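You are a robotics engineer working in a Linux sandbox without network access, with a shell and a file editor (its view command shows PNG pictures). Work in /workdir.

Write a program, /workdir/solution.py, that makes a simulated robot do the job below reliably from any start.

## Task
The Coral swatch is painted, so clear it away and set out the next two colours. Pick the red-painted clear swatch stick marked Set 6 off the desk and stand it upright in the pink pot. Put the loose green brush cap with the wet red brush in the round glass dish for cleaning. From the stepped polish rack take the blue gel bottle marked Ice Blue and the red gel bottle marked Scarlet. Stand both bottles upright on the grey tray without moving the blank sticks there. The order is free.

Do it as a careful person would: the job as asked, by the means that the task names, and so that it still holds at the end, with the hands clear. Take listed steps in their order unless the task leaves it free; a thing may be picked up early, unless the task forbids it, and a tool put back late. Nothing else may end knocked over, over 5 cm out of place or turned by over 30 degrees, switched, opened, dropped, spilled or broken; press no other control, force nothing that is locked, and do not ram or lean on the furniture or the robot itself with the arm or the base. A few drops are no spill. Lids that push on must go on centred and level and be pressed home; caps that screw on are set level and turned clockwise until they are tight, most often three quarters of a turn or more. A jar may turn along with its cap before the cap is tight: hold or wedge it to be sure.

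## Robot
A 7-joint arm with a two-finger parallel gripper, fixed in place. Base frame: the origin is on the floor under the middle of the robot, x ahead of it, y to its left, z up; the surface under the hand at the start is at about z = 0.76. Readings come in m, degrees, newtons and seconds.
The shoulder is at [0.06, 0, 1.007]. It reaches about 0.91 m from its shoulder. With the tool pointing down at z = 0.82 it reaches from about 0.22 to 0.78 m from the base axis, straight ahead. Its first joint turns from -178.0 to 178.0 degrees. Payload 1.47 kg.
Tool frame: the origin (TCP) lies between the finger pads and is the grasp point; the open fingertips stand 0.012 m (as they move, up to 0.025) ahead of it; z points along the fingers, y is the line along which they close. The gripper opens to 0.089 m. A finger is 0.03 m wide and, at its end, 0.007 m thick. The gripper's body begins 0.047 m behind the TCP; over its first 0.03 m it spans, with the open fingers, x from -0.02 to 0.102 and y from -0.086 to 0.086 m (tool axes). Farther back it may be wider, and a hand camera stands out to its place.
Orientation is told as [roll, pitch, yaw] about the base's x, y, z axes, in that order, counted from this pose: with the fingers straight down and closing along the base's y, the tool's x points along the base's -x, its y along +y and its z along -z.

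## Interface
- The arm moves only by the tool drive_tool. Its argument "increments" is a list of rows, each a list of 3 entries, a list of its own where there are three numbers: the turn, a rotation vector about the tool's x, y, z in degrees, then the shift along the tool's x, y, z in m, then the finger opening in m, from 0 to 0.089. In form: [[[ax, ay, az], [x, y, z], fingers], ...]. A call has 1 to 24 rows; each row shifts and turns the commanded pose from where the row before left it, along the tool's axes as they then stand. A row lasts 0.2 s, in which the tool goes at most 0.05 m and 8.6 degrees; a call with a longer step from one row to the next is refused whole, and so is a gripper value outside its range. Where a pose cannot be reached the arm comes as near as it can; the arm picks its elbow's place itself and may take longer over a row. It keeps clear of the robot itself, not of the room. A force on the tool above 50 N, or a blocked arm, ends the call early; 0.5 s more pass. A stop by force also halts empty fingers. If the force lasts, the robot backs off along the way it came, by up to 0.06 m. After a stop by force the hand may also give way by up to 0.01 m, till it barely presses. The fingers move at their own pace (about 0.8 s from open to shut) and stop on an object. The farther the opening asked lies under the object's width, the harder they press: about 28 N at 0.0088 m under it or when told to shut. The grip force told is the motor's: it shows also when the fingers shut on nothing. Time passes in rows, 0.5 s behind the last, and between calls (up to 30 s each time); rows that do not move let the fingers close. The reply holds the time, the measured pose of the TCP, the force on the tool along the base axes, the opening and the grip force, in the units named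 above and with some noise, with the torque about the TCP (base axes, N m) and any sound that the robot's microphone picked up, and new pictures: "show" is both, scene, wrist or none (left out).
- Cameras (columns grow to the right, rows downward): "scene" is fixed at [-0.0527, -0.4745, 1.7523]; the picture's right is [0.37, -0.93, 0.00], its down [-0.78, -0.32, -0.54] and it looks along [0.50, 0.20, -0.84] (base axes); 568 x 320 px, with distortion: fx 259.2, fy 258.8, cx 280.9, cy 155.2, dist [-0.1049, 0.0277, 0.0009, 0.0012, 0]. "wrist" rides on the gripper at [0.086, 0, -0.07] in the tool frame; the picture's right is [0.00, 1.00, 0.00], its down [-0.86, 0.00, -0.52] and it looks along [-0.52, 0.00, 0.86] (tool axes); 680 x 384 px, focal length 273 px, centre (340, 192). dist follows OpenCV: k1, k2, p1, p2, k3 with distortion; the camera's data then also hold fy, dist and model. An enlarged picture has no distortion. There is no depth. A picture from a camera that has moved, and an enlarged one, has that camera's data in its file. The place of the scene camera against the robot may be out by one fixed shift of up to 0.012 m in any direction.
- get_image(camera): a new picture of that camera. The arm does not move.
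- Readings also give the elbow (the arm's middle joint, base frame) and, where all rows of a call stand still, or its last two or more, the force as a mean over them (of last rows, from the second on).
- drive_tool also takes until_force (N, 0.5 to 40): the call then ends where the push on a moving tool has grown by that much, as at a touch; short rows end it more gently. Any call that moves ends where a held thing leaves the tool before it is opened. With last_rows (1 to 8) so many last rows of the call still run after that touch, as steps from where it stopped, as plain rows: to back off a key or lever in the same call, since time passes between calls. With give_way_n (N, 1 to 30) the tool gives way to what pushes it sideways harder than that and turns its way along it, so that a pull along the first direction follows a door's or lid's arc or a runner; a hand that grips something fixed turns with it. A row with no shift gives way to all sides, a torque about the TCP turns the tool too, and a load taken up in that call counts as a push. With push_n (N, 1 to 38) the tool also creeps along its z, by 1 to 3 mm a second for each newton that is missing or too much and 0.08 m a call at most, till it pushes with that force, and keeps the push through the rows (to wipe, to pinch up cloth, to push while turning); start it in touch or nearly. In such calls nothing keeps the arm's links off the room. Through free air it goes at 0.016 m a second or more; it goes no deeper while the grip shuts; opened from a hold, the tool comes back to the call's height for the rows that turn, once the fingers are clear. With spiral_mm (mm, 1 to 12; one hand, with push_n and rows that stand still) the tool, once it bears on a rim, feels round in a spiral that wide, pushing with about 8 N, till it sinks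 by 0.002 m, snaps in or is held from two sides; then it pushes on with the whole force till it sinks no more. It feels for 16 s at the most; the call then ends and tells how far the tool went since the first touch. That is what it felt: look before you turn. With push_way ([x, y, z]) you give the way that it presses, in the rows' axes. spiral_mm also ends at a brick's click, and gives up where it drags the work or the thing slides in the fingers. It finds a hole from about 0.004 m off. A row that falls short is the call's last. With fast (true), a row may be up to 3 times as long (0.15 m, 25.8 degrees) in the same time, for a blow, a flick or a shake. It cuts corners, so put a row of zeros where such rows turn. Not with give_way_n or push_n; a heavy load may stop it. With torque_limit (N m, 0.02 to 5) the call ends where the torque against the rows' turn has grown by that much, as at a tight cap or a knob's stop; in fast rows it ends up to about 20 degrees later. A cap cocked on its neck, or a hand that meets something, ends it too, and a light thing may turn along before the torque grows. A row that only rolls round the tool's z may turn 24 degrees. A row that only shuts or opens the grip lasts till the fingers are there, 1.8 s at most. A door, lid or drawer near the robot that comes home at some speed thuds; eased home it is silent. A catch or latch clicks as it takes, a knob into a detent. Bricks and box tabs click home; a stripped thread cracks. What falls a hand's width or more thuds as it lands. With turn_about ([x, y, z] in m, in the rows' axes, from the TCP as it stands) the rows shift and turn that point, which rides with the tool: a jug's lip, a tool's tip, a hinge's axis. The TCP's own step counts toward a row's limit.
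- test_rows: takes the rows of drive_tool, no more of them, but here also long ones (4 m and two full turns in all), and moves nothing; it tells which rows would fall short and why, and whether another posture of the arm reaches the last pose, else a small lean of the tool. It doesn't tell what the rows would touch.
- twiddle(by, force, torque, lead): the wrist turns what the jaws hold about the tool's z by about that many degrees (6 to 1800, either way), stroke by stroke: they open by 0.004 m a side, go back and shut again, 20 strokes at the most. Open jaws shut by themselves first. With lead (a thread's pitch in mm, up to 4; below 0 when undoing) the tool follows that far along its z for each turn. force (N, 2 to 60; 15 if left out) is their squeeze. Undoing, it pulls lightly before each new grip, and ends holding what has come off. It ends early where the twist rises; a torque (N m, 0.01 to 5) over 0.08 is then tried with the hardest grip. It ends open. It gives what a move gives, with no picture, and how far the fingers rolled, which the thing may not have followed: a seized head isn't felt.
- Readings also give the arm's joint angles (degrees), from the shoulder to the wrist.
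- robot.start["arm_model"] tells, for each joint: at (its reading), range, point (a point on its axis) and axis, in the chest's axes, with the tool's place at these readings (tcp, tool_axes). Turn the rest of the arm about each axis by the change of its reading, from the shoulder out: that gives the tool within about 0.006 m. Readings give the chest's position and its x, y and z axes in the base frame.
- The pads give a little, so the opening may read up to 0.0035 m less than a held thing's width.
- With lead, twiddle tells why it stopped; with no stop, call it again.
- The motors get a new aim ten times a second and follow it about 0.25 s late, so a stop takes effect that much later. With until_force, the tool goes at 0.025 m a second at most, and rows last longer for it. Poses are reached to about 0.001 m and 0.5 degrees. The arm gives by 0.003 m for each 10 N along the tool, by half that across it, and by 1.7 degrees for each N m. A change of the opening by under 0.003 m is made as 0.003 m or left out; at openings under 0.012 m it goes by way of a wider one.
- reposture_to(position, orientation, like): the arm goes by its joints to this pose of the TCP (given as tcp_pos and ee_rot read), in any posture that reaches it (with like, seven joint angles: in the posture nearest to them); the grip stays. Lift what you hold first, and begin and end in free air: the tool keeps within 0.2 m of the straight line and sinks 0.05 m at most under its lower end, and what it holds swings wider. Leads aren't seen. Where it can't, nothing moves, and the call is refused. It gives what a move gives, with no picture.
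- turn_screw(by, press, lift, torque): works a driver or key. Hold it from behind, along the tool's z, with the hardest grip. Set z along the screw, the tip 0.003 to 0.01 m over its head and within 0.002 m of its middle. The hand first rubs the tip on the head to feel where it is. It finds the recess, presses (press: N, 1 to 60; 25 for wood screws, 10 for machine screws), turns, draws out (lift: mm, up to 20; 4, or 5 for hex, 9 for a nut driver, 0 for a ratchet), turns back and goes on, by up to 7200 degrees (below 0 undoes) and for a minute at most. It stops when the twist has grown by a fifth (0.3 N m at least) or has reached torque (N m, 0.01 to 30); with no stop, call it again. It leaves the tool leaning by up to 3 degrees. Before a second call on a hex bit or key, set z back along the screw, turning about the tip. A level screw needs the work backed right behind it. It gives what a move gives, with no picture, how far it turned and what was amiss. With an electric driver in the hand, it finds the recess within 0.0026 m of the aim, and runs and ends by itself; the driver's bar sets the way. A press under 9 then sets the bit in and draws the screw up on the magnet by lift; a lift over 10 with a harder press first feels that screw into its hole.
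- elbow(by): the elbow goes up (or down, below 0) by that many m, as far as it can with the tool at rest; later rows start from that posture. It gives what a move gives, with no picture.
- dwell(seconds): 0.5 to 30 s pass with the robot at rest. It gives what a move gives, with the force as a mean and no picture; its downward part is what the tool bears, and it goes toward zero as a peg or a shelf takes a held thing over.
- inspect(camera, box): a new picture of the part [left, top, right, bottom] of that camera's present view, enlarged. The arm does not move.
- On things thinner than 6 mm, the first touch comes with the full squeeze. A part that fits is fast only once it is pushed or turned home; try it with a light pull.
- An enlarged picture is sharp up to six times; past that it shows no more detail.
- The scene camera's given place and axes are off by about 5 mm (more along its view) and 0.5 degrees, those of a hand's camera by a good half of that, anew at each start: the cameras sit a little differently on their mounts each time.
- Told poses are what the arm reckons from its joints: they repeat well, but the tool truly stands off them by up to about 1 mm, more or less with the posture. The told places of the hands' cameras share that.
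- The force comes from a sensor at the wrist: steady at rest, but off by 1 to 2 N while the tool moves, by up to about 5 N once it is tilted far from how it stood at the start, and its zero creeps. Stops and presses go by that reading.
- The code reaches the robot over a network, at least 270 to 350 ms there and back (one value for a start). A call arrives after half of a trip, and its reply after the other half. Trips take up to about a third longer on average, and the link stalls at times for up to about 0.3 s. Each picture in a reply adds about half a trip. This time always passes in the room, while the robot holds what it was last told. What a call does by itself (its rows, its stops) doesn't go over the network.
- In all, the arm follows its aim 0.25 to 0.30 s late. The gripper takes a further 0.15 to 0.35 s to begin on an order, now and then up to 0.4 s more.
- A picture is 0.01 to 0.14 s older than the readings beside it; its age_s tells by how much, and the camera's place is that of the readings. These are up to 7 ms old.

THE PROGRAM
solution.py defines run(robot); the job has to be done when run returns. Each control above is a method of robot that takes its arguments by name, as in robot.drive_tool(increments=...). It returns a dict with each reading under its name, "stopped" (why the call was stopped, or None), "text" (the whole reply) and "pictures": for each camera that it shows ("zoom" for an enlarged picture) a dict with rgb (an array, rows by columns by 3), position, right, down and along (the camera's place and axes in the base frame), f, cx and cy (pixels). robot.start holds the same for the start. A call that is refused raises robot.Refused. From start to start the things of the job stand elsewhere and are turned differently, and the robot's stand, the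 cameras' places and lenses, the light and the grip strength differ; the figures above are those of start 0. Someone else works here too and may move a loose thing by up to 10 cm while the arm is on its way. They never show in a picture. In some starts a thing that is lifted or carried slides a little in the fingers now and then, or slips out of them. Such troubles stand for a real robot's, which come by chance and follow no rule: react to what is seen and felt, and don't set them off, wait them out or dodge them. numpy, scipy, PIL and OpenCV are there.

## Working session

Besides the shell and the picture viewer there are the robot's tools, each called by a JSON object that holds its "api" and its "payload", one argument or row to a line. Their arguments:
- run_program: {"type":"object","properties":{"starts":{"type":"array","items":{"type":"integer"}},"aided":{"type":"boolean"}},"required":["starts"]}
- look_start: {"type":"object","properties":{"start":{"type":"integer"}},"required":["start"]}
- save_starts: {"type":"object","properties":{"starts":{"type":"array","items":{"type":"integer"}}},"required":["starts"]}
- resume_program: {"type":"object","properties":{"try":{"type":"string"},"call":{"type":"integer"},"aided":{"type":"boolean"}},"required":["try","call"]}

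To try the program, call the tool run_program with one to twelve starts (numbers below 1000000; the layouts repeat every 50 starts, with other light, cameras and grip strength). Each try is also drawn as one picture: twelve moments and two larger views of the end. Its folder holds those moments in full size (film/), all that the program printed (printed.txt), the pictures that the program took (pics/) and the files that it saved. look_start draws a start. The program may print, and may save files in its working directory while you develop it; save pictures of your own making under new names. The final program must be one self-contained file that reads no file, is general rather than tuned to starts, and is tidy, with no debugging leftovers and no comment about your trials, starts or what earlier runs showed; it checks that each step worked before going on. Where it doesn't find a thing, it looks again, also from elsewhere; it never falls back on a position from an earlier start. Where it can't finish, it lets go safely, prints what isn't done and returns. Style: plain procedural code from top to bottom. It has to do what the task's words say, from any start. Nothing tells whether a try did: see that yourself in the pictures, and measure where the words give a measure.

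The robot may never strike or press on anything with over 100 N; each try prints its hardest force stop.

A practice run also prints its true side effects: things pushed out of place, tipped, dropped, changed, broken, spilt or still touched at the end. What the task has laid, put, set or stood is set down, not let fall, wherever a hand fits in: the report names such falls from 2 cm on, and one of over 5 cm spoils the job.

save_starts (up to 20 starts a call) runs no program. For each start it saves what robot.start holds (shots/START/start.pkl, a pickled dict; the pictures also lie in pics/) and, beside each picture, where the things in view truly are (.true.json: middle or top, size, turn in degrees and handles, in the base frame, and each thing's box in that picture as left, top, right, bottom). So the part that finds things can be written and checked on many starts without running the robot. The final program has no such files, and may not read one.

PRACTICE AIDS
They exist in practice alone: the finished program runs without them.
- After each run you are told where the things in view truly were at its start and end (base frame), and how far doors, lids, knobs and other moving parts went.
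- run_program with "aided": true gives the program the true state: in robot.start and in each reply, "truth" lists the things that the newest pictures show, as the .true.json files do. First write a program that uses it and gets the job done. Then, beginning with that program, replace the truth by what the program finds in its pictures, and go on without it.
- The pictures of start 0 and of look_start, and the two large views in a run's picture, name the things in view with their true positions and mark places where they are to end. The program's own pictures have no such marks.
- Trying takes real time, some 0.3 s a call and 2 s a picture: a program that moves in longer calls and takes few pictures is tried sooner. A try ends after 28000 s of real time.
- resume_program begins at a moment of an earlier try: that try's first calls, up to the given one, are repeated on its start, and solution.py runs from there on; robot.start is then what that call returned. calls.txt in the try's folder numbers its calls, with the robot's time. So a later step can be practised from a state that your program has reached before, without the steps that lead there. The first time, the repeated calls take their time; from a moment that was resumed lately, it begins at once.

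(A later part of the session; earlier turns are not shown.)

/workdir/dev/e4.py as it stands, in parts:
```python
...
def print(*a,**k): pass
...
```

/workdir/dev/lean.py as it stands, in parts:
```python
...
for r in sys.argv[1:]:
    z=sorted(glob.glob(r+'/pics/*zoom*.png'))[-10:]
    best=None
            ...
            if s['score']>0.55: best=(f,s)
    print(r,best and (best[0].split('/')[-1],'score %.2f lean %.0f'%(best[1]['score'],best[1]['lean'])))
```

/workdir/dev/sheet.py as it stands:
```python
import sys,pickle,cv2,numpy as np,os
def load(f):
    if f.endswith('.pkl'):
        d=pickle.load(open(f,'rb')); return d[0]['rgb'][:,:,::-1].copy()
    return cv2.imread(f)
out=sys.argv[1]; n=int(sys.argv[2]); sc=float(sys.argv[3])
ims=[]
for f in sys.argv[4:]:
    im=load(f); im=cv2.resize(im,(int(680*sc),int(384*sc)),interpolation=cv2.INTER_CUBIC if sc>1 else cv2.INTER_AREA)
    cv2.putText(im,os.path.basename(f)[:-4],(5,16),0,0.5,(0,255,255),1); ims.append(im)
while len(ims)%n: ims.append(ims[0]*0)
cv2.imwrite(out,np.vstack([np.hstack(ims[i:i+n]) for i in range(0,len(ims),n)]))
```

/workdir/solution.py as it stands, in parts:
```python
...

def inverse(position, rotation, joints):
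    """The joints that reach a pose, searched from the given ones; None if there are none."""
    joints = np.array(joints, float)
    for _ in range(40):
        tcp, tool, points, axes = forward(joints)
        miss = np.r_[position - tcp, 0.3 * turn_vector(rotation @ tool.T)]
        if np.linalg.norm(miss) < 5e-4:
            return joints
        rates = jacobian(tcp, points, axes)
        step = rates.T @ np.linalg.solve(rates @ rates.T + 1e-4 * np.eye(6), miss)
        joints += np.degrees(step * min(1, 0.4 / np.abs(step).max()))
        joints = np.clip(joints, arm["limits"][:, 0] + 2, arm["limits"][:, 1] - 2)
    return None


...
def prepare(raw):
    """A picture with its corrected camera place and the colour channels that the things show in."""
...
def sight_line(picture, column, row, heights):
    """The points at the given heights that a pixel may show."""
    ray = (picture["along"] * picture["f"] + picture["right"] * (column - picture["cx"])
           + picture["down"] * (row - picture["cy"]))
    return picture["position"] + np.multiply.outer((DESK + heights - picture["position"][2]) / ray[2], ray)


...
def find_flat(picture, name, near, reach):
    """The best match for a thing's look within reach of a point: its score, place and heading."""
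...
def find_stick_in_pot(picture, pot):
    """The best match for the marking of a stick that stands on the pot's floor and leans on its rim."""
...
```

View /workdir/pics/check_c.png

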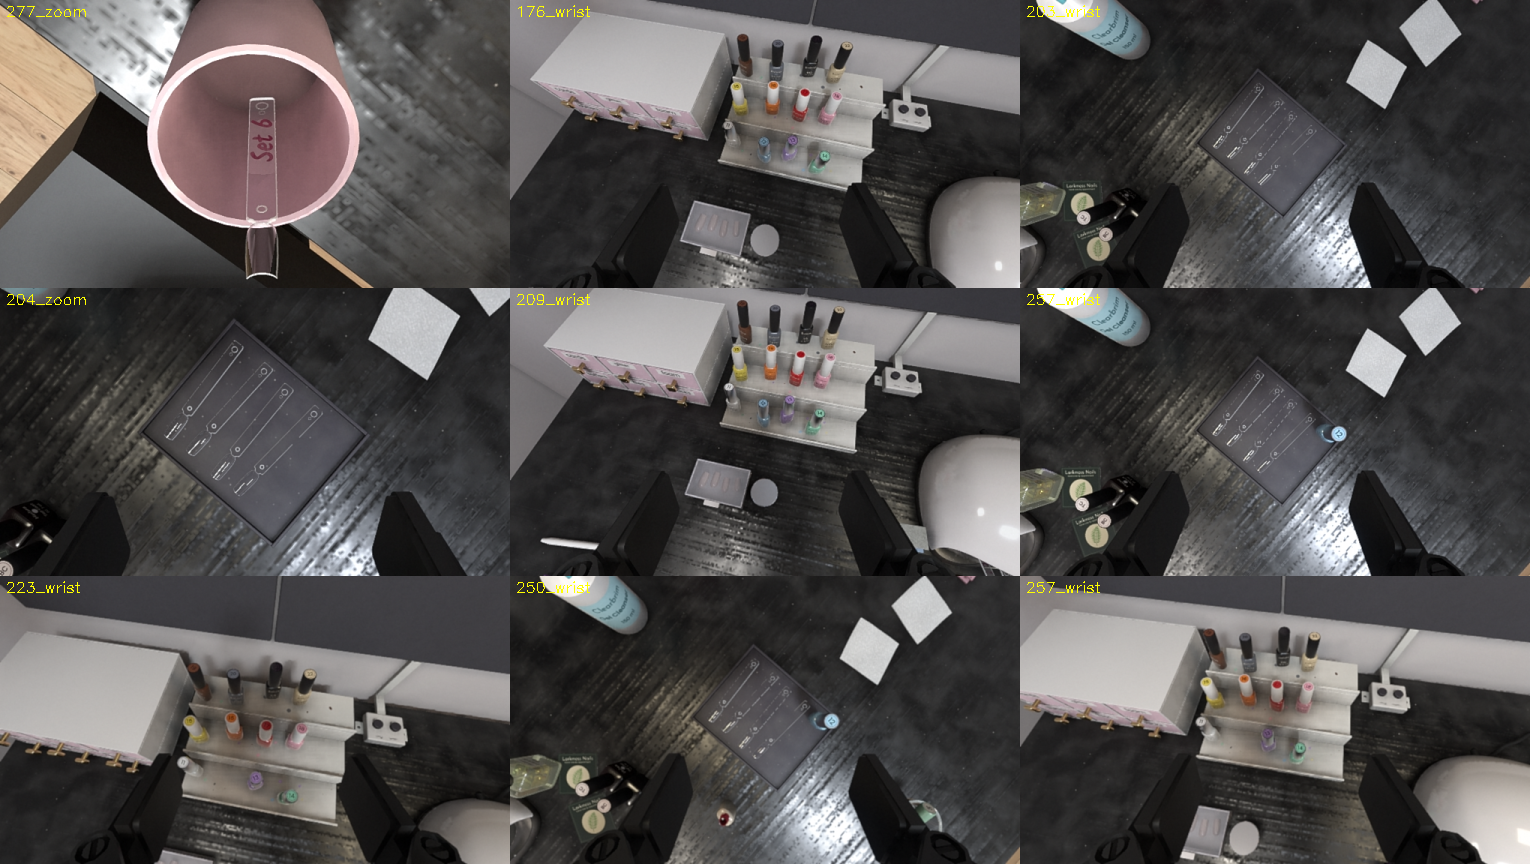

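{"api": "run_program", "payload": {
  "starts": [30,31,32,33,34,35,36,37,38,39]
}}

```text
start 30: the program ran to its end; ended at 546 s after 356 calls; force stops 0; side effects: none; picture: runs/064_start30/film.png
truly, at the start (base frame, m): swatch stick middle [0.331, -0.178, 0.762], turned 62.0 degrees; brush pot middle [0.266, -0.102, 0.798], turned 3.0 degrees; swatch tray top [0.58, -0.595, 0.763], turned -90.0 degrees; brush cap middle [0.566, -0.336, 0.768], turned 16.0 degrees; glass dish middle [0.438, -0.539, 0.775], turned 8.0 degrees
truly, at the end (base frame, m): brush pot middle [0.266, -0.102, 0.798], turned 3.0 degrees; gel polish bottle middle [0.529, -0.634, 0.783], turned 169.0 degrees; swatch tray top [0.58, -0.595, 0.763], turned -90.0 degrees; gel polish bottle middle [0.528, -0.555, 0.783], turned -166.0 degrees; brush cap middle [0.439, -0.543, 0.783], turned 37.0 degrees; glass dish middle [0.438, -0.539, 0.775], turned 8.0 degrees; brush cap middle [0.528, -0.555, 0.797], turned -166.0 degrees; brush cap middle [0.529, -0.634, 0.797], turned 169.0 degrees; swatch stick middle [0.555, -0.597, 0.765], turned 86.0 degrees; swatch stick middle [0.582, -0.595, 0.765], turned 91.0 degrees; swatch tray middle [0.58, -0.595, 0.764], turned -90.0 degrees; swatch stick middle [0.609, -0.597, 0.765], turned 88.0 degrees; swatch stick middle [0.636, -0.595, 0.765], turned 93.0 degrees; brush cap middle [0.646, -0.421, 0.794], turned -89.0 degrees; brush cap middle [0.673, -0.42, 0.794], turned 3.0 degrees; cleanser pump middle [0.799, -0.58, 0.888], slid to -0.0 (shut 0.0, open 0.012)
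truly, parts that move: gel polish box lid turns from 0 (shut) to 150 (open) degrees: -0 at the start, -0 to -0 on the way, -0 at the end; nail tip case lid turns from 0 (shut) to 115 (open) degrees: -0 at the start, -0 to -0 on the way, -0 at the end; ten second key slides from 0 (shut) to 2 (open) mm: -0 at the start, -0 to -0 on the way, -0 at the end; thirty second key slides from 0 (shut) to 2 (open) mm: -0 at the start, -0 to -0 on the way, -0 at the end; sixty second key slides from 0 (shut) to 2 (open) mm: -0 at the start, -0 to -0 on the way, -0 at the end; low heat key slides from 0 (shut) to 2 (open) mm: -0 at the start, -0 to -0 on the way, -0 at the end; cleanser pump slides from 0 (shut) to 12 (open) mm: -0 at the start, -0 to -0 on the way, -0 at the end
Setback with the swatch stick: the fingers shut on nothing.
Setback with the Ice Blue bottle: stopped in row 5: the held thing left the tool; the commanded pose is now the measured one.
Done: swatch stick upright in the pink pot.
Done: brush cap in the glass dish.
Done: Ice Blue bottle on the tray.
Done: Scarlet bottle on the tray.

start 31: the program ran to its end; ended at 457 s after 284 calls; force stops 0; side effects: none; picture: runs/064_start31/film.png
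truly, at the start (base frame, m): swatch stick middle [0.409, -0.043, 0.762], turned 147.0 degrees; brush pot middle [0.339, 0.11, 0.798], turned -138.0 degrees; gel polish bottle middle [0.84, 0.179, 0.785], turned -121.0 degrees; swatch tray top [0.58, -0.595, 0.763], turned -90.0 degrees; gel polish bottle middle [0.908, 0.138, 0.817], turned -106.0 degrees; brush cap middle [0.566, -0.336, 0.768], turned 16.0 degrees; glass dish middle [0.459, -0.382, 0.775], turned -57.0 degrees; gel polish bottle middle [0.51, -0.275, 0.78], turned -145.0 degrees; marker cap middle [0.517, -0.112, 0.766], turned 17.0 degrees; marker pen middle [0.501, -0.061, 0.766], turned 17.0 degrees; brush cap middle [0.646, -0.421, 0.794], turned -89.0 degrees; gel polish box lid middle [0.614, -0.058, 0.779], turned to -0.0 degrees (shut 0.0, open 150.0); gel polish box middle [0.616, -0.057, 0.769], turned -72.0 degrees; brush cap middle [0.673, -0.42, 0.794], turned 3.0 degrees; low heat key middle [0.757, -0.222, 0.851], slid to -0.0 (shut 0.0, open 0.002); ten second key middle [0.751, -0.162, 0.851], slid to -0.0 (shut 0.0, open 0.002)
truly, at the end (base frame, m): brush pot middle [0.339, 0.11, 0.798], turned -138.0 degrees; gel polish bottle middle [0.528, -0.634, 0.783], turned 172.0 degrees; swatch tray top [0.58, -0.595, 0.763], turned -90.0 degrees; gel polish bottle middle [0.527, -0.553, 0.783], turned -165.0 degrees; brush cap middle [0.459, -0.387, 0.783], turned 101.0 degrees; glass dish middle [0.459, -0.382, 0.775], turned -57.0 degrees; brush cap middle [0.527, -0.553, 0.797], turned -165.0 degrees; brush cap middle [0.528, -0.634, 0.797], turned 172.0 degrees; swatch stick middle [0.555, -0.597, 0.765], turned 86.0 degrees; swatch stick middle [0.582, -0.595, 0.765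], turned 91.0 degrees; swatch tray middle [0.58, -0.595, 0.764], turned -90.0 degrees; swatch stick middle [0.609, -0.597, 0.765], turned 88.0 degrees; swatch stick middle [0.636, -0.595, 0.765], turned 93.0 degrees; brush cap middle [0.646, -0.421, 0.794], turned -89.0 degrees; brush cap middle [0.673, -0.42, 0.794], turned 3.0 degrees; cleanser pump middle [0.799, -0.58, 0.888], slid to -0.0 (shut 0.0, open 0.012)
truly, parts that move: gel polish box lid turns from 0 (shut) to 150 (open) degrees: -0 at the start, -0 to -0 on the way, -0 at the end; low heat key slides from 0 (shut) to 2 (open) mm: -0 at the start, -0 to -0 on the way, -0 at the end; ten second key slides from 0 (shut) to 2 (open) mm: -0 at the start, -0 to -0 on the way, -0 at the end; nail tip case lid turns from 0 (shut) to 115 (open) degrees: -0 at the start, -0 to -0 on the way, -0 at the end; thirty second key slides from 0 (shut) to 2 (open) mm: -0 at the start, -0 to -0 on the way, -0 at the end; sixty second key slides from 0 (shut) to 2 (open) mm: -0 at the start, -0 to -0 on the way, -0 at the end; cleanser pump slides from 0 (shut) to 12 (open) mm: -0 at the start, -0 to -0 on the way, -0 at the end
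Done: swatch stick upright in the pink pot.
Done: brush cap in the glass dish.
Done: Ice Blue bottle on the tray.
Done: Scarlet bottle on the tray.

start 32: the program ran to its end; ended at 432 s after 262 calls; force stops 0; side effects: none; picture: runs/064_start32/film.png
truly, at the start (base frame, m): swatch stick middle [0.291, -0.123, 0.762], turned -85.0 degrees; brush pot middle [0.321, 0.032, 0.798], turned 0.0 degrees; gel polish bottle middle [0.84, 0.129, 0.785], turned -121.0 degrees; swatch tray top [0.58, -0.645, 0.763], turned -90.0 degrees; gel polish bottle middle [0.908, 0.088, 0.817], turned -106.0 degrees; brush cap middle [0.566, -0.386, 0.768], turned 16.0 degrees; glass dish middle [0.319, -0.546, 0.775], turned -171.0 degrees
truly, at the end (base frame, m): swatch stick middle [0.298, 0.029, 0.814], turned -167.0 degrees; brush pot middle [0.321, 0.032, 0.798], turned 0.0 degrees; gel polish bottle middle [0.529, -0.686, 0.783], turned 171.0 degrees; swatch tray top [0.58, -0.645, 0.763], turned -90.0 degrees; gel polish bottle middle [0.527, -0.603, 0.783], turned -164.0 degrees; brush cap middle [0.32, -0.55, 0.783], turned 22.0 degrees; glass dish middle [0.319, -0.547, 0.775], turned -172.0 degrees; brush cap middle [0.527, -0.603, 0.797], turned -164.0 degrees; brush cap middle [0.529, -0.686, 0.797], turned 171.0 degrees; swatch stick middle [0.555, -0.647, 0.765], turned 86.0 degrees; swatch stick middle [0.582, -0.645, 0.765], turned 91.0 degrees; swatch tray middle [0.58, -0.645, 0.764], turned -90.0 degrees; swatch stick middle [0.609, -0.647, 0.765], turned 88.0 degrees; swatch stick middle [0.636, -0.645, 0.765], turned 93.0 degrees; brush cap middle [0.646, -0.471, 0.794], turned -89.0 degrees; brush cap middle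 [0.673, -0.47, 0.794], turned 3.0 degrees
truly, parts that move: gel polish box lid turns from 0 (shut) to 150 (open) degrees: -0 at the start, -0 to -0 on the way, -0 at the end; nail tip case lid turns from 0 (shut) to 115 (open) degrees: -0 at the start, -0 to -0 on the way, -0 at the end; ten second key slides from 0 (shut) to 2 (open) mm: -0 at the start, -0 to -0 on the way, -0 at the end; thirty second key slides from 0 (shut) to 2 (open) mm: -0 at the start, -0 to -0 on the way, -0 at the end; sixty second key slides from 0 (shut) to 2 (open) mm: -0 at the start, -0 to -0 on the way, -0 at the end; low heat key slides from 0 (shut) to 2 (open) mm: -0 at the start, -0 to -0 on the way, -0 at the end; cleanser pump slides from 0 (shut) to 12 (open) mm: -0 at the start, -0 to -0 on the way, -0 at the end
Done: swatch stick upright in the pink pot.
Done: brush cap in the glass dish.
Done: Ice Blue bottle on the tray.
Done: Scarlet bottle on the tray.

start 33: the program ran to its end; ended at 417 s after 260 calls; force stops 0; side effects: none; picture: runs/064_start33/film.png
truly, at the start (base frame, m): swatch stick middle [0.379, -0.298, 0.762], turned 48.0 degrees; brush pot middle [0.29, -0.202, 0.798], turned -85.0 degrees; gel polish bottle middle [0.84, 0.129, 0.785], turned -121.0 degrees; swatch tray top [0.58, -0.645, 0.763], turned -90.0 degrees; gel polish bottle middle [0.908, 0.088, 0.817], turned -106.0 degrees; brush cap middle [0.566, -0.386, 0.768], turned 16.0 degrees; glass dish middle [0.417, -0.422, 0.775], turned -49.0 degrees; marker cap middle [0.517, -0.162, 0.766], turned 17.0 degrees
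truly, at the end (base frame, m): brush pot middle [0.29, -0.202, 0.798], turned -85.0 degrees; gel polish bottle middle [0.529, -0.686, 0.783], turned 173.0 degrees; swatch tray top [0.58, -0.645, 0.763], turned -90.0 degrees; gel polish bottle middle [0.526, -0.606, 0.783], turned -164.0 degrees; brush cap middle [0.419, -0.426, 0.783], turned 37.0 degrees; glass dish middle [0.417, -0.423, 0.775], turned -49.0 degrees; brush cap middle [0.526, -0.606, 0.797], turned -164.0 degrees; brush cap middle [0.529, -0.686, 0.797], turned 173.0 degrees; swatch stick middle [0.555, -0.647, 0.765], turned 86.0 degrees; swatch stick middle [0.582, -0.645, 0.765], turned 91.0 degrees; swatch tray middle [0.58, -0.645, 0.764], turned -90.0 degrees; swatch stick middle [0.609, -0.647, 0.765], turned 88.0 degrees; swatch stick middle [0.636, -0.645, 0.765], turned 93.0 degrees; brush cap middle [0.646, -0.471, 0.794], turned -89.0 degrees; brush cap middle [0.673, -0.47, 0.794], turned 3.0 degrees; cleanser pump middle [0.799, -0.63, 0.888], slid to -0.0 (shut 0.0, open 0.012)
truly, parts that move: gel polish box lid turns from 0 (shut) to 150 (open) degrees: -0 at the start, -0 to -0 on the way, -0 at the end; nail tip case lid turns from 0 (shut) to 115 (open) degrees: -0 at the start, -0 to -0 on the way, -0 at the end; ten second key slides from 0 (shut) to 2 (open) mm: -0 at the start, -0 to -0 on the way, -0 at the end; thirty second key slides from 0 (shut) to 2 (open) mm: -0 at the start, -0 to -0 on the way, -0 at the end; sixty second key slides from 0 (shut) to 2 (open) mm: -0 at the start, -0 to -0 on the way, -0 at the end; low heat key slides from 0 (shut) to 2 (open) mm: -0 at the start, -0 to -0 on the way, -0 at the end; cleanser pump slides from 0 (shut) to 12 (open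) mm: -0 at the start, -0 to -0 on the way, -0 at the end
Done: swatch stick upright in the pink pot.
Done: brush cap in the glass dish.
Done: Ice Blue bottle on the tray.
Done: Scarlet bottle on the tray.

start 34: the program ran to its end; ended at 447 s after 273 calls; force stops 0; side effects: none; picture: runs/064_start34/film.png
truly, at the start (base frame, m): swatch stick middle [0.25, -0.264, 0.762], turned -126.0 degrees; brush pot middle [0.308, 0.036, 0.798], turned -30.0 degrees; gel polish bottle middle [0.84, 0.179, 0.785], turned -121.0 degrees; swatch tray top [0.58, -0.595, 0.763], turned -90.0 degrees; gel polish bottle middle [0.908, 0.138, 0.817], turned -106.0 degrees; brush cap middle [0.566, -0.336, 0.768], turned 16.0 degrees; glass dish middle [0.275, -0.376, 0.775], turned -44.0 degrees; marker pen middle [0.501, -0.061, 0.766], turned 17.0 degrees; marker cap middle [0.517, -0.112, 0.766], turned 17.0 degrees; gel polish box lid middle [0.614, -0.058, 0.779], turned to -0.0 degrees (shut 0.0, open 150.0); gel polish bottle middle [0.516, -0.237, 0.78], turned -146.0 degrees; gel polish box middle [0.616, -0.057, 0.769], turned -72.0 degrees
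truly, at the end (base frame, m): brush pot middle [0.308, 0.036, 0.798], turned -30.0 degrees; gel polish bottle middle [0.528, -0.638, 0.783], turned 172.0 degrees; swatch tray top [0.58, -0.595, 0.763], turned -90.0 degrees; gel polish bottle middle [0.526, -0.555, 0.783], turned -165.0 degrees; brush cap middle [0.273, -0.379, 0.782], turned -35.0 degrees; glass dish middle [0.275, -0.376, 0.775], turned -45.0 degrees; brush cap middle [0.526, -0.555, 0.797], turned -165.0 degrees; brush cap middle [0.528, -0.638, 0.797], turned 172.0 degrees; swatch stick middle [0.555, -0.597, 0.765], turned 86.0 degrees; swatch stick middle [0.582, -0.595, 0.765], turned 91.0 degrees; swatch tray middle [0.58, -0.595, 0.764], turned -90.0 degrees; swatch stick middle [0.609, -0.597, 0.765], turned 88.0 degrees; swatch stick middle [0.636, -0.595, 0.765], turned 93.0 degrees; brush cap middle [0.646, -0.421, 0.794], turned -89.0 degrees; brush cap middle [0.673, -0.42, 0.794], turned 3.0 degrees; cleanser pump middle [0.799, -0.58, 0.888], slid to -0.0 (shut 0.0, open 0.012)
truly, parts that move: gel polish box lid turns from 0 (shut) to 150 (open) degrees: -0 at the start, -0 to -0 on the way, -0 at the end; nail tip case lid turns from 0 (shut) to 115 (open) degrees: -0 at the start, -0 to -0 on the way, -0 at the end; ten second key slides from 0 (shut) to 2 (open) mm: -0 at the start, -0 to -0 on the way, -0 at the end; thirty second key slides from 0 (shut) to 2 (open) mm: -0 at the start, -0 to -0 on the way, -0 at the end; sixty second key slides from 0 (shut) to 2 (open) mm: -0 at the start, -0 to -0 on the way, -0 at the end; low heat key slides from 0 (shut) to 2 (open) mm: -0 at the start, -0 to -0 on the way, -0 at the end; cleanser pump slides from 0 (shut) to 12 (open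) mm: -0 at the start, -0 to -0 on the way, -0 at the end
Done: swatch stick upright in the pink pot.
Done: brush cap in the glass dish.
Done: Ice Blue bottle on the tray.
Done: Scarlet bottle on the tray.

start 35: the program ran to its end; ended at 428 s after 267 calls; force stops 0; side effects: none; picture: runs/064_start35/film.png
truly, at the start (base frame, m): swatch stick middle [0.413, -0.252, 0.762], turned 122.0 degrees; brush pot middle [0.415, 0.185, 0.798], turned 64.0 degrees; gel polish bottle middle [0.84, 0.179, 0.785], turned -121.0 degrees; swatch tray top [0.58, -0.595, 0.763], turned -90.0 degrees; gel polish bottle middle [0.908, 0.138, 0.817], turned -106.0 degrees; brush cap middle [0.566, -0.336, 0.768], turned 16.0 degrees; glass dish middle [0.426, -0.347, 0.775], turned 71.0 degrees; marker pen middle [0.501, -0.061, 0.766], turned 17.0 degrees; marker cap middle [0.517, -0.112, 0.766], turned 17.0 degrees; gel polish bottle middle [0.476, -0.252, 0.78], turned 141.0 degrees; gel polish box lid middle [0.614, -0.058, 0.779], turned to -0.0 degrees (shut 0.0, open 150.0); gel polish box middle [0.616, -0.057, 0.769], turned -72.0 degrees; ten second key middle [0.751, -0.162, 0.851], slid to -0.0 (shut 0.0, open 0.002); mixing cup middle [0.679, -0.039, 0.768], turned -90.0 degrees; thirty second key middle [0.766, -0.18, 0.855], slid to -0.0 (shut 0.0, open 0.002); nail buffer middle [0.708, -0.052, 0.779], turned -87.0 degrees
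truly, at the end (base frame, m): brush pot middle [0.415, 0.185, 0.798], turned 64.0 degrees; gel polish bottle middle [0.531, -0.633, 0.783], turned 172.0 degrees; swatch tray top [0.58, -0.595, 0.763], turned -90.0 degrees; gel polish bottle middle [0.527, -0.554, 0.783], turned -165.0 degrees; brush cap middle [0.429, -0.35, 0.783], turned 44.0 degrees; glass dish middle [0.427, -0.348, 0.775], turned 71.0 degrees; brush cap middle [0.527, -0.554, 0.797], turned -165.0 degrees; brush cap middle [0.531, -0.633, 0.797], turned 172.0 degrees; swatch stick middle [0.555, -0.597, 0.765], turned 86.0 degrees; swatch stick middle [0.582, -0.595, 0.765], turned 91.0 degrees; swatch tray middle [0.58, -0.595, 0.764], turned -90.0 degrees; swatch stick middle [0.609, -0.597, 0.765], turned 88.0 degrees; swatch stick middle [0.636, -0.595, 0.765], turned 93.0 degrees; brush cap middle [0.646, -0.421, 0.794], turned -89.0 degrees; brush cap middle [0.673, -0.42, 0.794], turned 3.0 degrees; cleanser pump middle [0.799, -0.58, 0.888], slid to -0.0 (shut 0.0, open 0.012)
truly, parts that move: gel polish box lid turns from 0 (shut) to 150 (open) degrees: -0 at the start, -0 to -0 on the way, -0 at the end; ten second key slides from 0 (shut) to 2 (open) mm: -0 at the start, -0 to -0 on the way, -0 at the end; thirty second key slides from 0 (shut) to 2 (open) mm: -0 at the start, -0 to -0 on the way, -0 at the end; nail tip case lid turns from 0 (shut) to 115 (open) degrees: -0 at the start, -0 to -0 on the way, -0 at the end; sixty second key slides from 0 (shut) to 2 (open) mm: -0 at the start, -0 to -0 on the way, -0 at the end; low heat key slides from 0 (shut) to 2 (open) mm: -0 at the start, -0 to -0 on the way, -0 at the end; cleanser pump slides from 0 (shut) to 12 (open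) mm: -0 at the start, -0 to -0 on the way, -0 at the end
Done: swatch stick upright in the pink pot.
Done: brush cap in the glass dish.
Done: Ice Blue bottle on the tray.
Done: Scarlet bottle on the tray.

start 36: the program ran to its end; ended at 438 s after 272 calls; force stops 0; side effects: none; picture: runs/064_start36/film.png
truly, at the start (base frame, m): swatch stick middle [0.356, -0.256, 0.762], turned -7.0 degrees; brush pot middle [0.36, 0.149, 0.798], turned -82.0 degrees; gel polish bottle middle [0.84, 0.179, 0.785], turned -121.0 degrees; swatch tray top [0.58, -0.595, 0.763], turned -90.0 degrees; gel polish bottle middle [0.908, 0.138, 0.817], turned -106.0 degrees; brush cap middle [0.566, -0.336, 0.768], turned 16.0 degrees; glass dish middle [0.413, -0.478, 0.775], turned 13.0 degrees; gel polish bottle middle [0.616, -0.243, 0.78], turned 33.0 degrees; marker cap middle [0.517, -0.112, 0.766], turned 17.0 degrees; brush cap middle [0.646, -0.421, 0.794], turned -89.0 degrees; marker pen middle [0.501, -0.061, 0.766], turned 17.0 degrees; brush cap middle [0.673, -0.419, 0.794], turned 3.0 degrees; base coat bottle middle [0.646, -0.421, 0.78], turned -89.0 degrees; business card middle [0.667, -0.346, 0.76], turned -120.0 degrees; low heat key middle [0.757, -0.221, 0.851], slid to -0.0 (shut 0.0, open 0.002); top coat bottle middle [0.673, -0.419, 0.78], turned 3.0 degrees
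truly, at the end (base frame, m): gel polish bottle middle [0.528, -0.637, 0.783], turned 172.0 degrees; swatch tray top [0.58, -0.595, 0.763], turned -90.0 degrees; gel polish bottle middle [0.525, -0.555, 0.783], turned -165.0 degrees; brush cap middle [0.415, -0.481, 0.782], turned 38.0 degrees; glass dish middle [0.413, -0.479, 0.775], turned 12.0 degrees; brush cap middle [0.525, -0.555, 0.797], turned -165.0 degrees; brush cap middle [0.528, -0.637, 0.797], turned 172.0 degrees; swatch stick middle [0.555, -0.597, 0.765], turned 86.0 degrees; swatch stick middle [0.582, -0.595, 0.765], turned 91.0 degrees; swatch tray middle [0.58, -0.595, 0.764], turned -90.0 degrees; swatch stick middle [0.609, -0.597, 0.765], turned 88.0 degrees; swatch stick middle [0.636, -0.595, 0.765], turned 93.0 degrees; brush cap middle [0.646, -0.421, 0.794], turned -89.0 degrees; brush cap middle [0.673, -0.419, 0.794], turned 3.0 degrees; cleanser pump middle [0.799, -0.58, 0.888], slid to -0.0 (shut 0.0, open 0.012); top coat bottle middle [0.673, -0.419, 0.78], turned 3.0 degrees
truly, parts that move: low heat key slides from 0 (shut) to 2 (open) mm: -0 at the start, -0 to -0 on the way, -0 at the end; gel polish box lid turns from 0 (shut) to 150 (open) degrees: -0 at the start, -0 to -0 on the way, -0 at the end; nail tip case lid turns from 0 (shut) to 115 (open) degrees: -0 at the start, -0 to -0 on the way, -0 at the end; ten second key slides from 0 (shut) to 2 (open) mm: -0 at the start, -0 to -0 on the way, -0 at the end; thirty second key slides from 0 (shut) to 2 (open) mm: -0 at the start, -0 to -0 on the way, -0 at the end; sixty second key slides from 0 (shut) to 2 (open) mm: -0 at the start, -0 to -0 on the way, -0 at the end; cleanser pump slides from 0 (shut) to 12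 (open) mm: -0 at the start, -0 to -0 on the way, -0 at the end
Done: swatch stick upright in the pink pot.
Done: brush cap in the glass dish.
Done: Ice Blue bottle on the tray.
Done: Scarlet bottle on the tray.

start 37: the program ran to its end; ended at 480 s after 297 calls; force stops 0; side effects: none; picture: runs/064_start37/film.png
truly, at the start (base frame, m): swatch stick middle [0.35, -0.116, 0.762], turned 170.0 degrees; brush pot middle [0.372, 0.035, 0.798], turned 115.0 degrees; gel polish bottle middle [0.84, 0.129, 0.785], turned -121.0 degrees; swatch tray top [0.58, -0.645, 0.763], turned -90.0 degrees; gel polish bottle middle [0.908, 0.088, 0.817], turned -106.0 degrees; brush cap middle [0.566, -0.386, 0.768], turned 16.0 degrees; glass dish middle [0.355, -0.609, 0.775], turned 128.0 degrees; marker pen middle [0.5, -0.111, 0.766], turned 17.0 degrees; marker cap middle [0.517, -0.162, 0.766], turned 17.0 degrees; gel polish box lid middle [0.614, -0.108, 0.779], turned to -0.0 degrees (shut 0.0, open 150.0); gel polish box middle [0.616, -0.107, 0.769], turned -72.0 degrees; emery board middle [0.5, 0.13, 0.762], turned -82.0 degrees; mixing cup middle [0.679, -0.089, 0.768], turned -90.0 degrees
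truly, at the end (base frame, m): brush pot middle [0.372, 0.035, 0.798], turned 115.0 degrees; gel polish bottle middle [0.528, -0.687, 0.783], turned 173.0 degrees; swatch tray top [0.58, -0.645, 0.763], turned -90.0 degrees; gel polish bottle middle [0.525, -0.605, 0.783], turned -164.0 degrees; brush cap middle [0.356, -0.613, 0.782], turned 29.0 degrees; glass dish middle [0.355, -0.61, 0.775], turned 127.0 degrees; brush cap middle [0.525, -0.605, 0.797], turned -164.0 degrees; brush cap middle [0.528, -0.687, 0.797], turned 173.0 degrees; swatch stick middle [0.555, -0.647, 0.765], turned 86.0 degrees; swatch stick middle [0.582, -0.645, 0.765], turned 91.0 degrees; swatch tray middle [0.58, -0.645, 0.764], turned -90.0 degrees; swatch stick middle [0.609, -0.647, 0.765], turned 88.0 degrees; swatch stick middle [0.636, -0.645, 0.765], turned 93.0 degrees; brush cap middle [0.646, -0.471, 0.794], turned -89.0 degrees; gel polish bottle middle [0.504, -0.489, 0.78], turned 158.0 degrees; brush cap middle [0.673, -0.47, 0.794], turned 3.0 degrees
truly, parts that move: gel polish box lid turns from 0 (shut) to 150 (open) degrees: -0 at the start, -0 to -0 on the way, -0 at the end; nail tip case lid turns from 0 (shut) to 115 (open) degrees: -0 at the start, -0 to -0 on the way, -0 at the end; ten second key slides from 0 (shut) to 2 (open) mm: -0 at the start, -0 to -0 on the way, -0 at the end; thirty second key slides from 0 (shut) to 2 (open) mm: -0 at the start, -0 to -0 on the way, -0 at the end; sixty second key slides from 0 (shut) to 2 (open) mm: -0 at the start, -0 to -0 on the way, -0 at the end; low heat key slides from 0 (shut) to 2 (open) mm: -0 at the start, -0 to -0 on the way, -0 at the end; cleanser pump slides from 0 (shut) to 12 (open) mm: -0 at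 the start, -0 to -0 on the way, -0 at the end
Done: swatch stick upright in the pink pot.
Done: brush cap in the glass dish.
Done: Ice Blue bottle on the tray.
Done: Scarlet bottle on the tray.

start 38: the program ran to its end; ended at 514 s after 293 calls; force stops 0; side effects: none; picture: runs/064_start38/film.png
truly, at the start (base frame, m): brush pot middle [0.43, 0.07, 0.798], turned -162.0 degrees; gel polish bottle middle [0.84, 0.179, 0.785], turned -121.0 degrees; swatch tray top [0.58, -0.595, 0.763], turned -90.0 degrees; gel polish bottle middle [0.908, 0.138, 0.817], turned -106.0 degrees; brush cap middle [0.566, -0.336, 0.768], turned 16.0 degrees; glass dish middle [0.266, -0.249, 0.775], turned -115.0 degrees; emery board middle [0.5, 0.18, 0.762], turned -82.0 degrees; marker pen middle [0.501, -0.061, 0.766], turned 17.0 degrees
truly, at the end (base frame, m): brush pot middle [0.43, 0.07, 0.798], turned -162.0 degrees; gel polish bottle middle [0.528, -0.639, 0.783], turned 172.0 degrees; swatch tray top [0.58, -0.595, 0.763], turned -90.0 degrees; gel polish bottle middle [0.525, -0.556, 0.783], turned -166.0 degrees; brush cap middle [0.262, -0.249, 0.783], turned 11.0 degrees; glass dish middle [0.266, -0.249, 0.775], turned -115.0 degrees; brush cap middle [0.525, -0.556, 0.797], turned -166.0 degrees; brush cap middle [0.528, -0.639, 0.797], turned 172.0 degrees; swatch stick middle [0.555, -0.597, 0.765], turned 86.0 degrees; swatch stick middle [0.582, -0.595, 0.765], turned 91.0 degrees; swatch tray middle [0.58, -0.595, 0.764], turned -90.0 degrees; swatch stick middle [0.609, -0.597, 0.765], turned 88.0 degrees; swatch stick middle [0.636, -0.595, 0.765], turned 93.0 degrees; brush cap middle [0.646, -0.421, 0.794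], turned -89.0 degrees; brush cap middle [0.673, -0.42, 0.794], turned 3.0 degrees; cleanser pump middle [0.799, -0.58, 0.888], slid to -0.0 (shut 0.0, open 0.012)
truly, parts that move: gel polish box lid turns from 0 (shut) to 150 (open) degrees: -0 at the start, -0 to -0 on the way, -0 at the end; nail tip case lid turns from 0 (shut) to 115 (open) degrees: -0 at the start, -0 to -0 on the way, -0 at the end; ten second key slides from 0 (shut) to 2 (open) mm: -0 at the start, -0 to -0 on the way, -0 at the end; thirty second key slides from 0 (shut) to 2 (open) mm: -0 at the start, -0 to -0 on the way, -0 at the end; sixty second key slides from 0 (shut) to 2 (open) mm: -0 at the start, -0 to -0 on the way, -0 at the end; low heat key slides from 0 (shut) to 2 (open) mm: -0 at the start, -0 to -0 on the way, -0 at the end; cleanser pump slides from 0 (shut) to 12 (open) mm: -0 at the start, -0 to -0 on the way, -0 at the end
Done: swatch stick upright in the pink pot.
Done: brush cap in the glass dish.
Done: Ice Blue bottle on the tray.
Done: Scarlet bottle on the tray.

start 39: the program ran to its end; ended at 398 s after 263 calls; force stops 0; side effects: none; picture: runs/064_start39/film.png
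truly, at the start (base frame, m): swatch stick middle [0.35, -0.37, 0.762], turned -122.0 degrees; brush pot middle [0.361, -0.066, 0.798], turned 35.0 degrees; gel polish bottle middle [0.84, 0.179, 0.785], turned -121.0 degrees; swatch tray top [0.58, -0.595, 0.763], turned -90.0 degrees; gel polish bottle middle [0.908, 0.138, 0.817], turned -106.0 degrees; brush cap middle [0.566, -0.336, 0.768], turned 16.0 degrees; glass dish middle [0.369, -0.585, 0.775], turned 162.0 degrees; emery board middle [0.5, 0.18, 0.762], turned -82.0 degrees; marker pen middle [0.501, -0.061, 0.766], turned 17.0 degrees; gel brush middle [0.543, 0.34, 0.764], turned -9.0 degrees; marker cap middle [0.517, -0.112, 0.766], turned 17.0 degrees; gel polish box lid middle [0.614, -0.058, 0.779], turned to -0.0 degrees (shut 0.0, open 150.0)
truly, at the end (base frame, m): gel polish bottle middle [0.526, -0.636, 0.783], turned 172.0 degrees; swatch tray top [0.58, -0.595, 0.763], turned -90.0 degrees; gel polish bottle middle [0.526, -0.553, 0.783], turned -165.0 degrees; brush cap middle [0.369, -0.59, 0.783], turned 24.0 degrees; glass dish middle [0.369, -0.587, 0.775], turned 160.0 degrees; brush cap middle [0.526, -0.553, 0.797], turned -165.0 degrees; brush cap middle [0.526, -0.636, 0.797], turned 172.0 degrees; swatch stick middle [0.555, -0.597, 0.765], turned 86.0 degrees; swatch stick middle [0.582, -0.595, 0.765], turned 91.0 degrees; swatch tray middle [0.58, -0.595, 0.764], turned -90.0 degrees; swatch stick middle [0.609, -0.597, 0.765], turned 88.0 degrees; swatch stick middle [0.636, -0.595, 0.765], turned 93.0 degrees; brush cap middle [0.646, -0.421, 0.794], turned -89.0 degrees; gel polish bottle middle [0.678, -0.483, 0.78], turned 49.0 degrees; brush cap middle [0.673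, -0.42, 0.794], turned 3.0 degrees; cleanser pump middle [0.799, -0.58, 0.888], slid to -0.0 (shut 0.0, open 0.012)
truly, parts that move: gel polish box lid turns from 0 (shut) to 150 (open) degrees: -0 at the start, -0 to -0 on the way, -0 at the end; nail tip case lid turns from 0 (shut) to 115 (open) degrees: -0 at the start, -0 to -0 on the way, -0 at the end; ten second key slides from 0 (shut) to 2 (open) mm: -0 at the start, -0 to -0 on the way, -0 at the end; thirty second key slides from 0 (shut) to 2 (open) mm: -0 at the start, -0 to -0 on the way, -0 at the end; sixty second key slides from 0 (shut) to 2 (open) mm: -0 at the start, -0 to -0 on the way, -0 at the end; low heat key slides from 0 (shut) to 2 (open) mm: -0 at the start, -0 to -0 on the way, -0 at the end; cleanser pump slides from 0 (shut) to 12 (open) mm: -0 at the start, -0 to -0 on the way, -0 at the end
Done: swatch stick upright in the pink pot.
Done: brush cap in the glass dish.
Done: Ice Blue bottle on the tray.
Done: Scarlet bottle on the tray.
```

```bash
cd /workdir; cat > dev/endsheet.py <<'E'
import glob,json,sys,cv2,numpy as np
sys.path.insert(0,'/workdir'); import solution as S
def load(f):
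    d=json.load(open(f[:-4]+'.json')); d['rgb']=cv2.imread(f)[:,:,::-1].copy(); d['position']=np.array(d['position']); return d
cols=[]
for r in sys.argv[1:]:
    z=sorted(glob.glob(r+'/pics/*zoom*.png'))[-12:]
    best=None
    for i,f in enumerate(z):
        p=S.prepare(load(f))
        pot=S.find_flat(p,'pot',S.sight_line(p,p['light'].shape[1]/2,p['light'].shape[0]/2,S.POT_HEIGHT),0.012)
        if pot['score']>0.4:
            s=S.find_stick_in_pot(p,pot['place'])
            if s['score']>0.55: best=(i,s)
    print(r,'score %.2f lean %.0f'%(best[1]['score'],best[1]['lean']))
    tiles=[]
    for k in (best[0],best[0]+1,best[0]+2):
        im=cv2.imread(z[k]); h,w=im.shape[:2]
        im=cv2.resize(im[:,(w-h)//2:(w+h)//2],(240,240),interpolation=cv2.INTER_AREA)
        im=np.clip(255*(im/255.)**0.7,0,255).astype(np.uint8)
        cv2.putText(im,r[-2:],(5,18),0,0.55,(0,255,255),2); tiles.append(im)
    cols.append(np.vstack(tiles))
cv2.imwrite('pics/check_d.png',np.vstack([np.hstack(cols[:5]),np.hstack(cols[5:])]))
E
python dev/endsheet.py runs/064_start3*; ls runs/064_start30/pics/*wrist.png | sed 's/.*\///; s/_wrist.png//' | tr '\n' ' '; md5sum solution.py dev/final_v1.py runs/064_start39/solution.py
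```

```text
runs/064_start30 score 0.86 lean 11
runs/064_start31 score 0.81 lean 11
runs/064_start32 score 0.88 lean 12
runs/064_start33 score 0.76 lean 10
runs/064_start34 score 0.74 lean 10
runs/064_start35 score 0.90 lean 13
runs/064_start36 score 0.78 lean 8
runs/064_start37 score 0.80 lean 12
runs/064_start38 score 0.89 lean 12
runs/064_start39 score 0.85 lean 12
000 003 007 011 014 018 022 025 029 033 036 040 045 051 058 069 126 131 141 151 165 181 188 195 204 214 228 234 241 248 252 268 274 281 286 295 298 312 314 321 327 334 338 348 351 365 367 373 381 387 389 395 397 3afdf127db4bc2c60df45ac757cc9b47  solution.py
3afdf127db4bc2c60df45ac757cc9b47  dev/final_v1.py
3afdf127db4bc2c60df45ac757cc9b47  runs/064_start39/solution.py
```

View /workdir/pics/check_d.png

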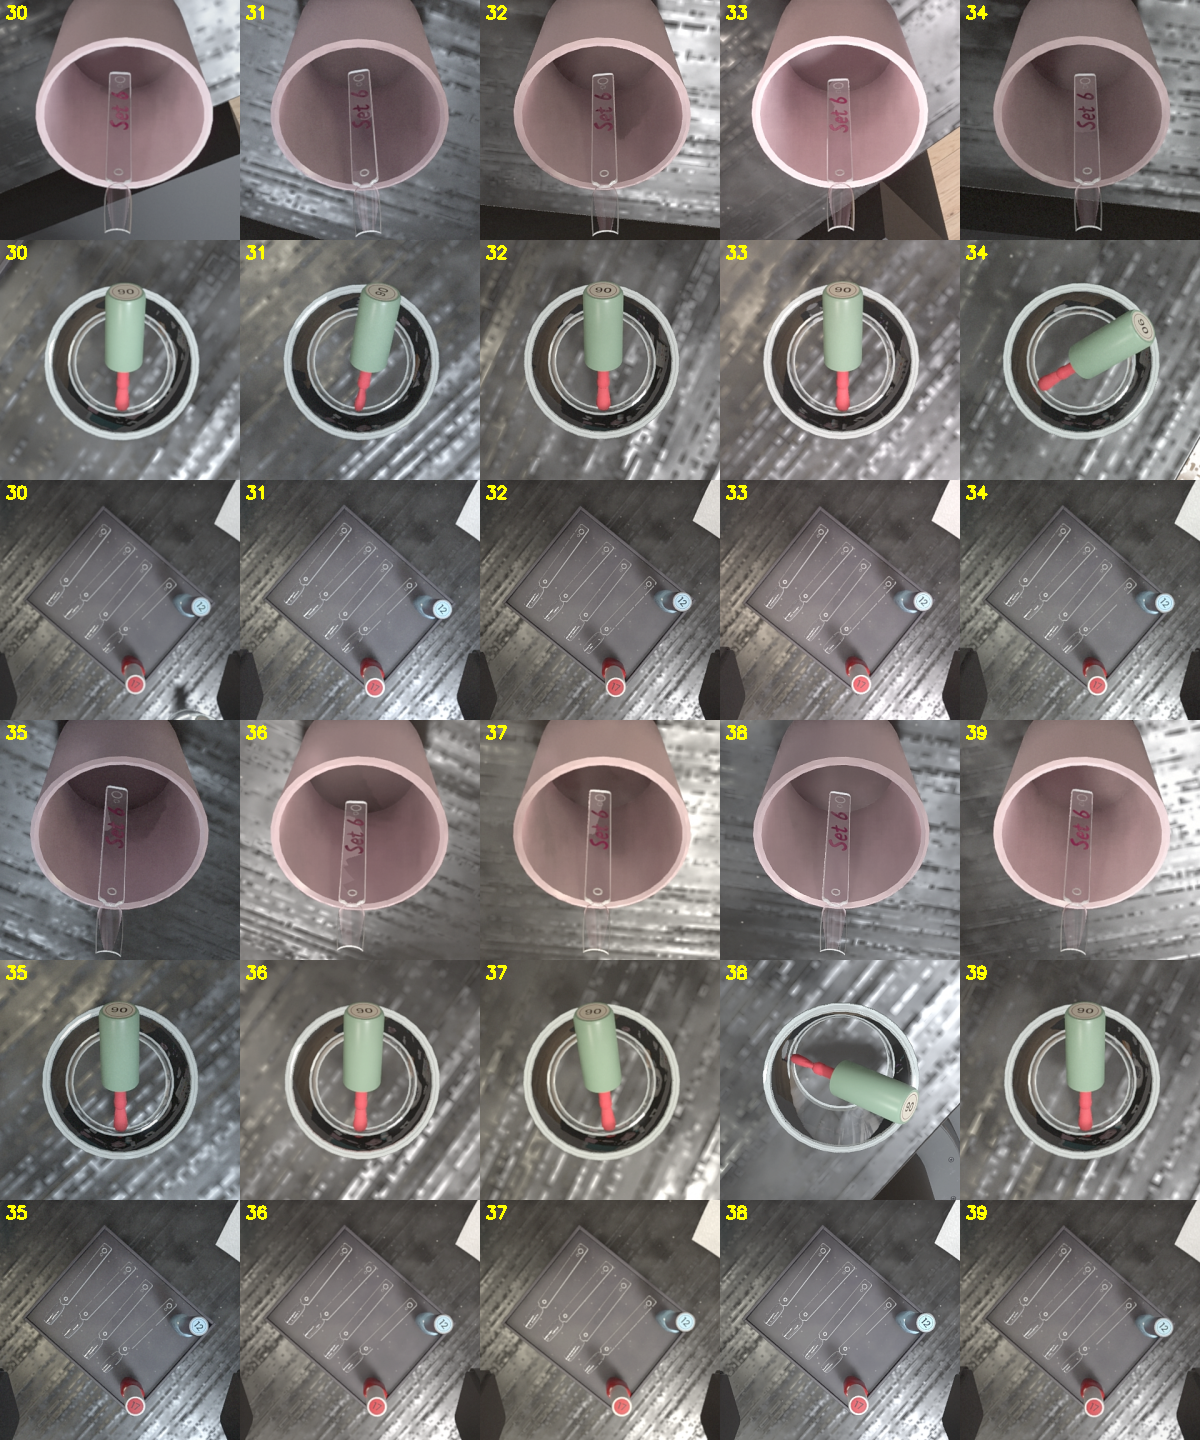

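```bash
cd /workdir; python dev/sheet.py pics/check_e.png 2 0.9 runs/064_start30/pics/{241,274,281,327}_wrist.png
```

```text
(no output)
```

View /workdir/pics/check_e.png

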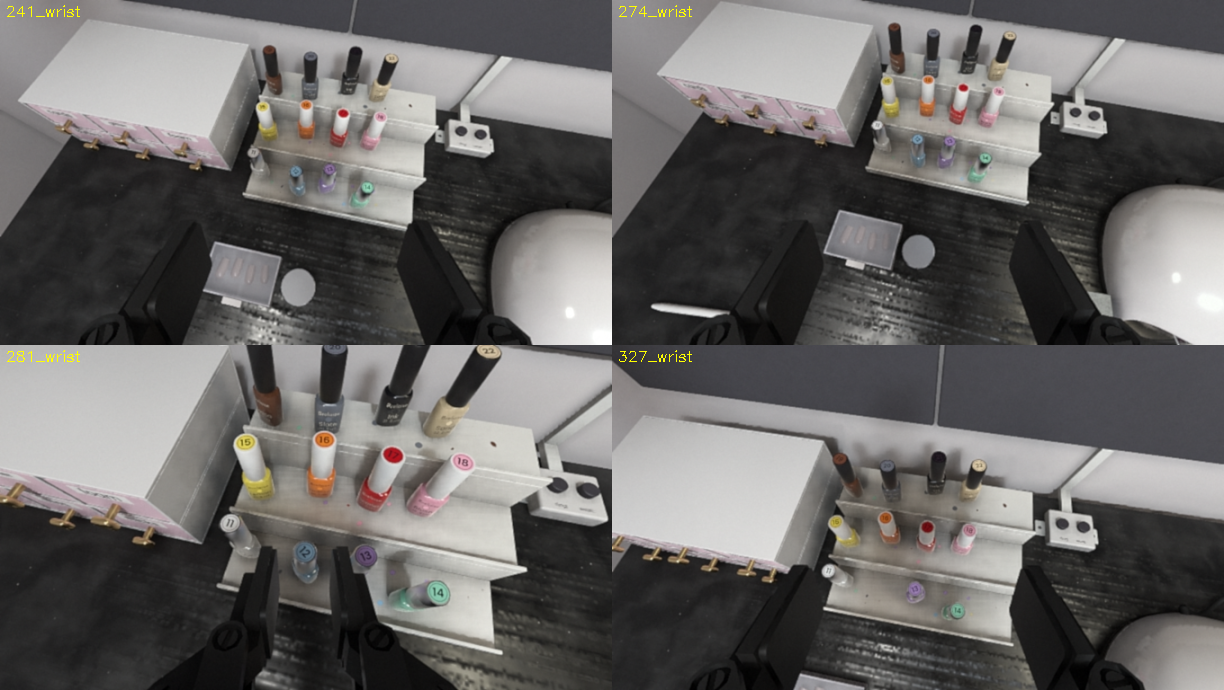

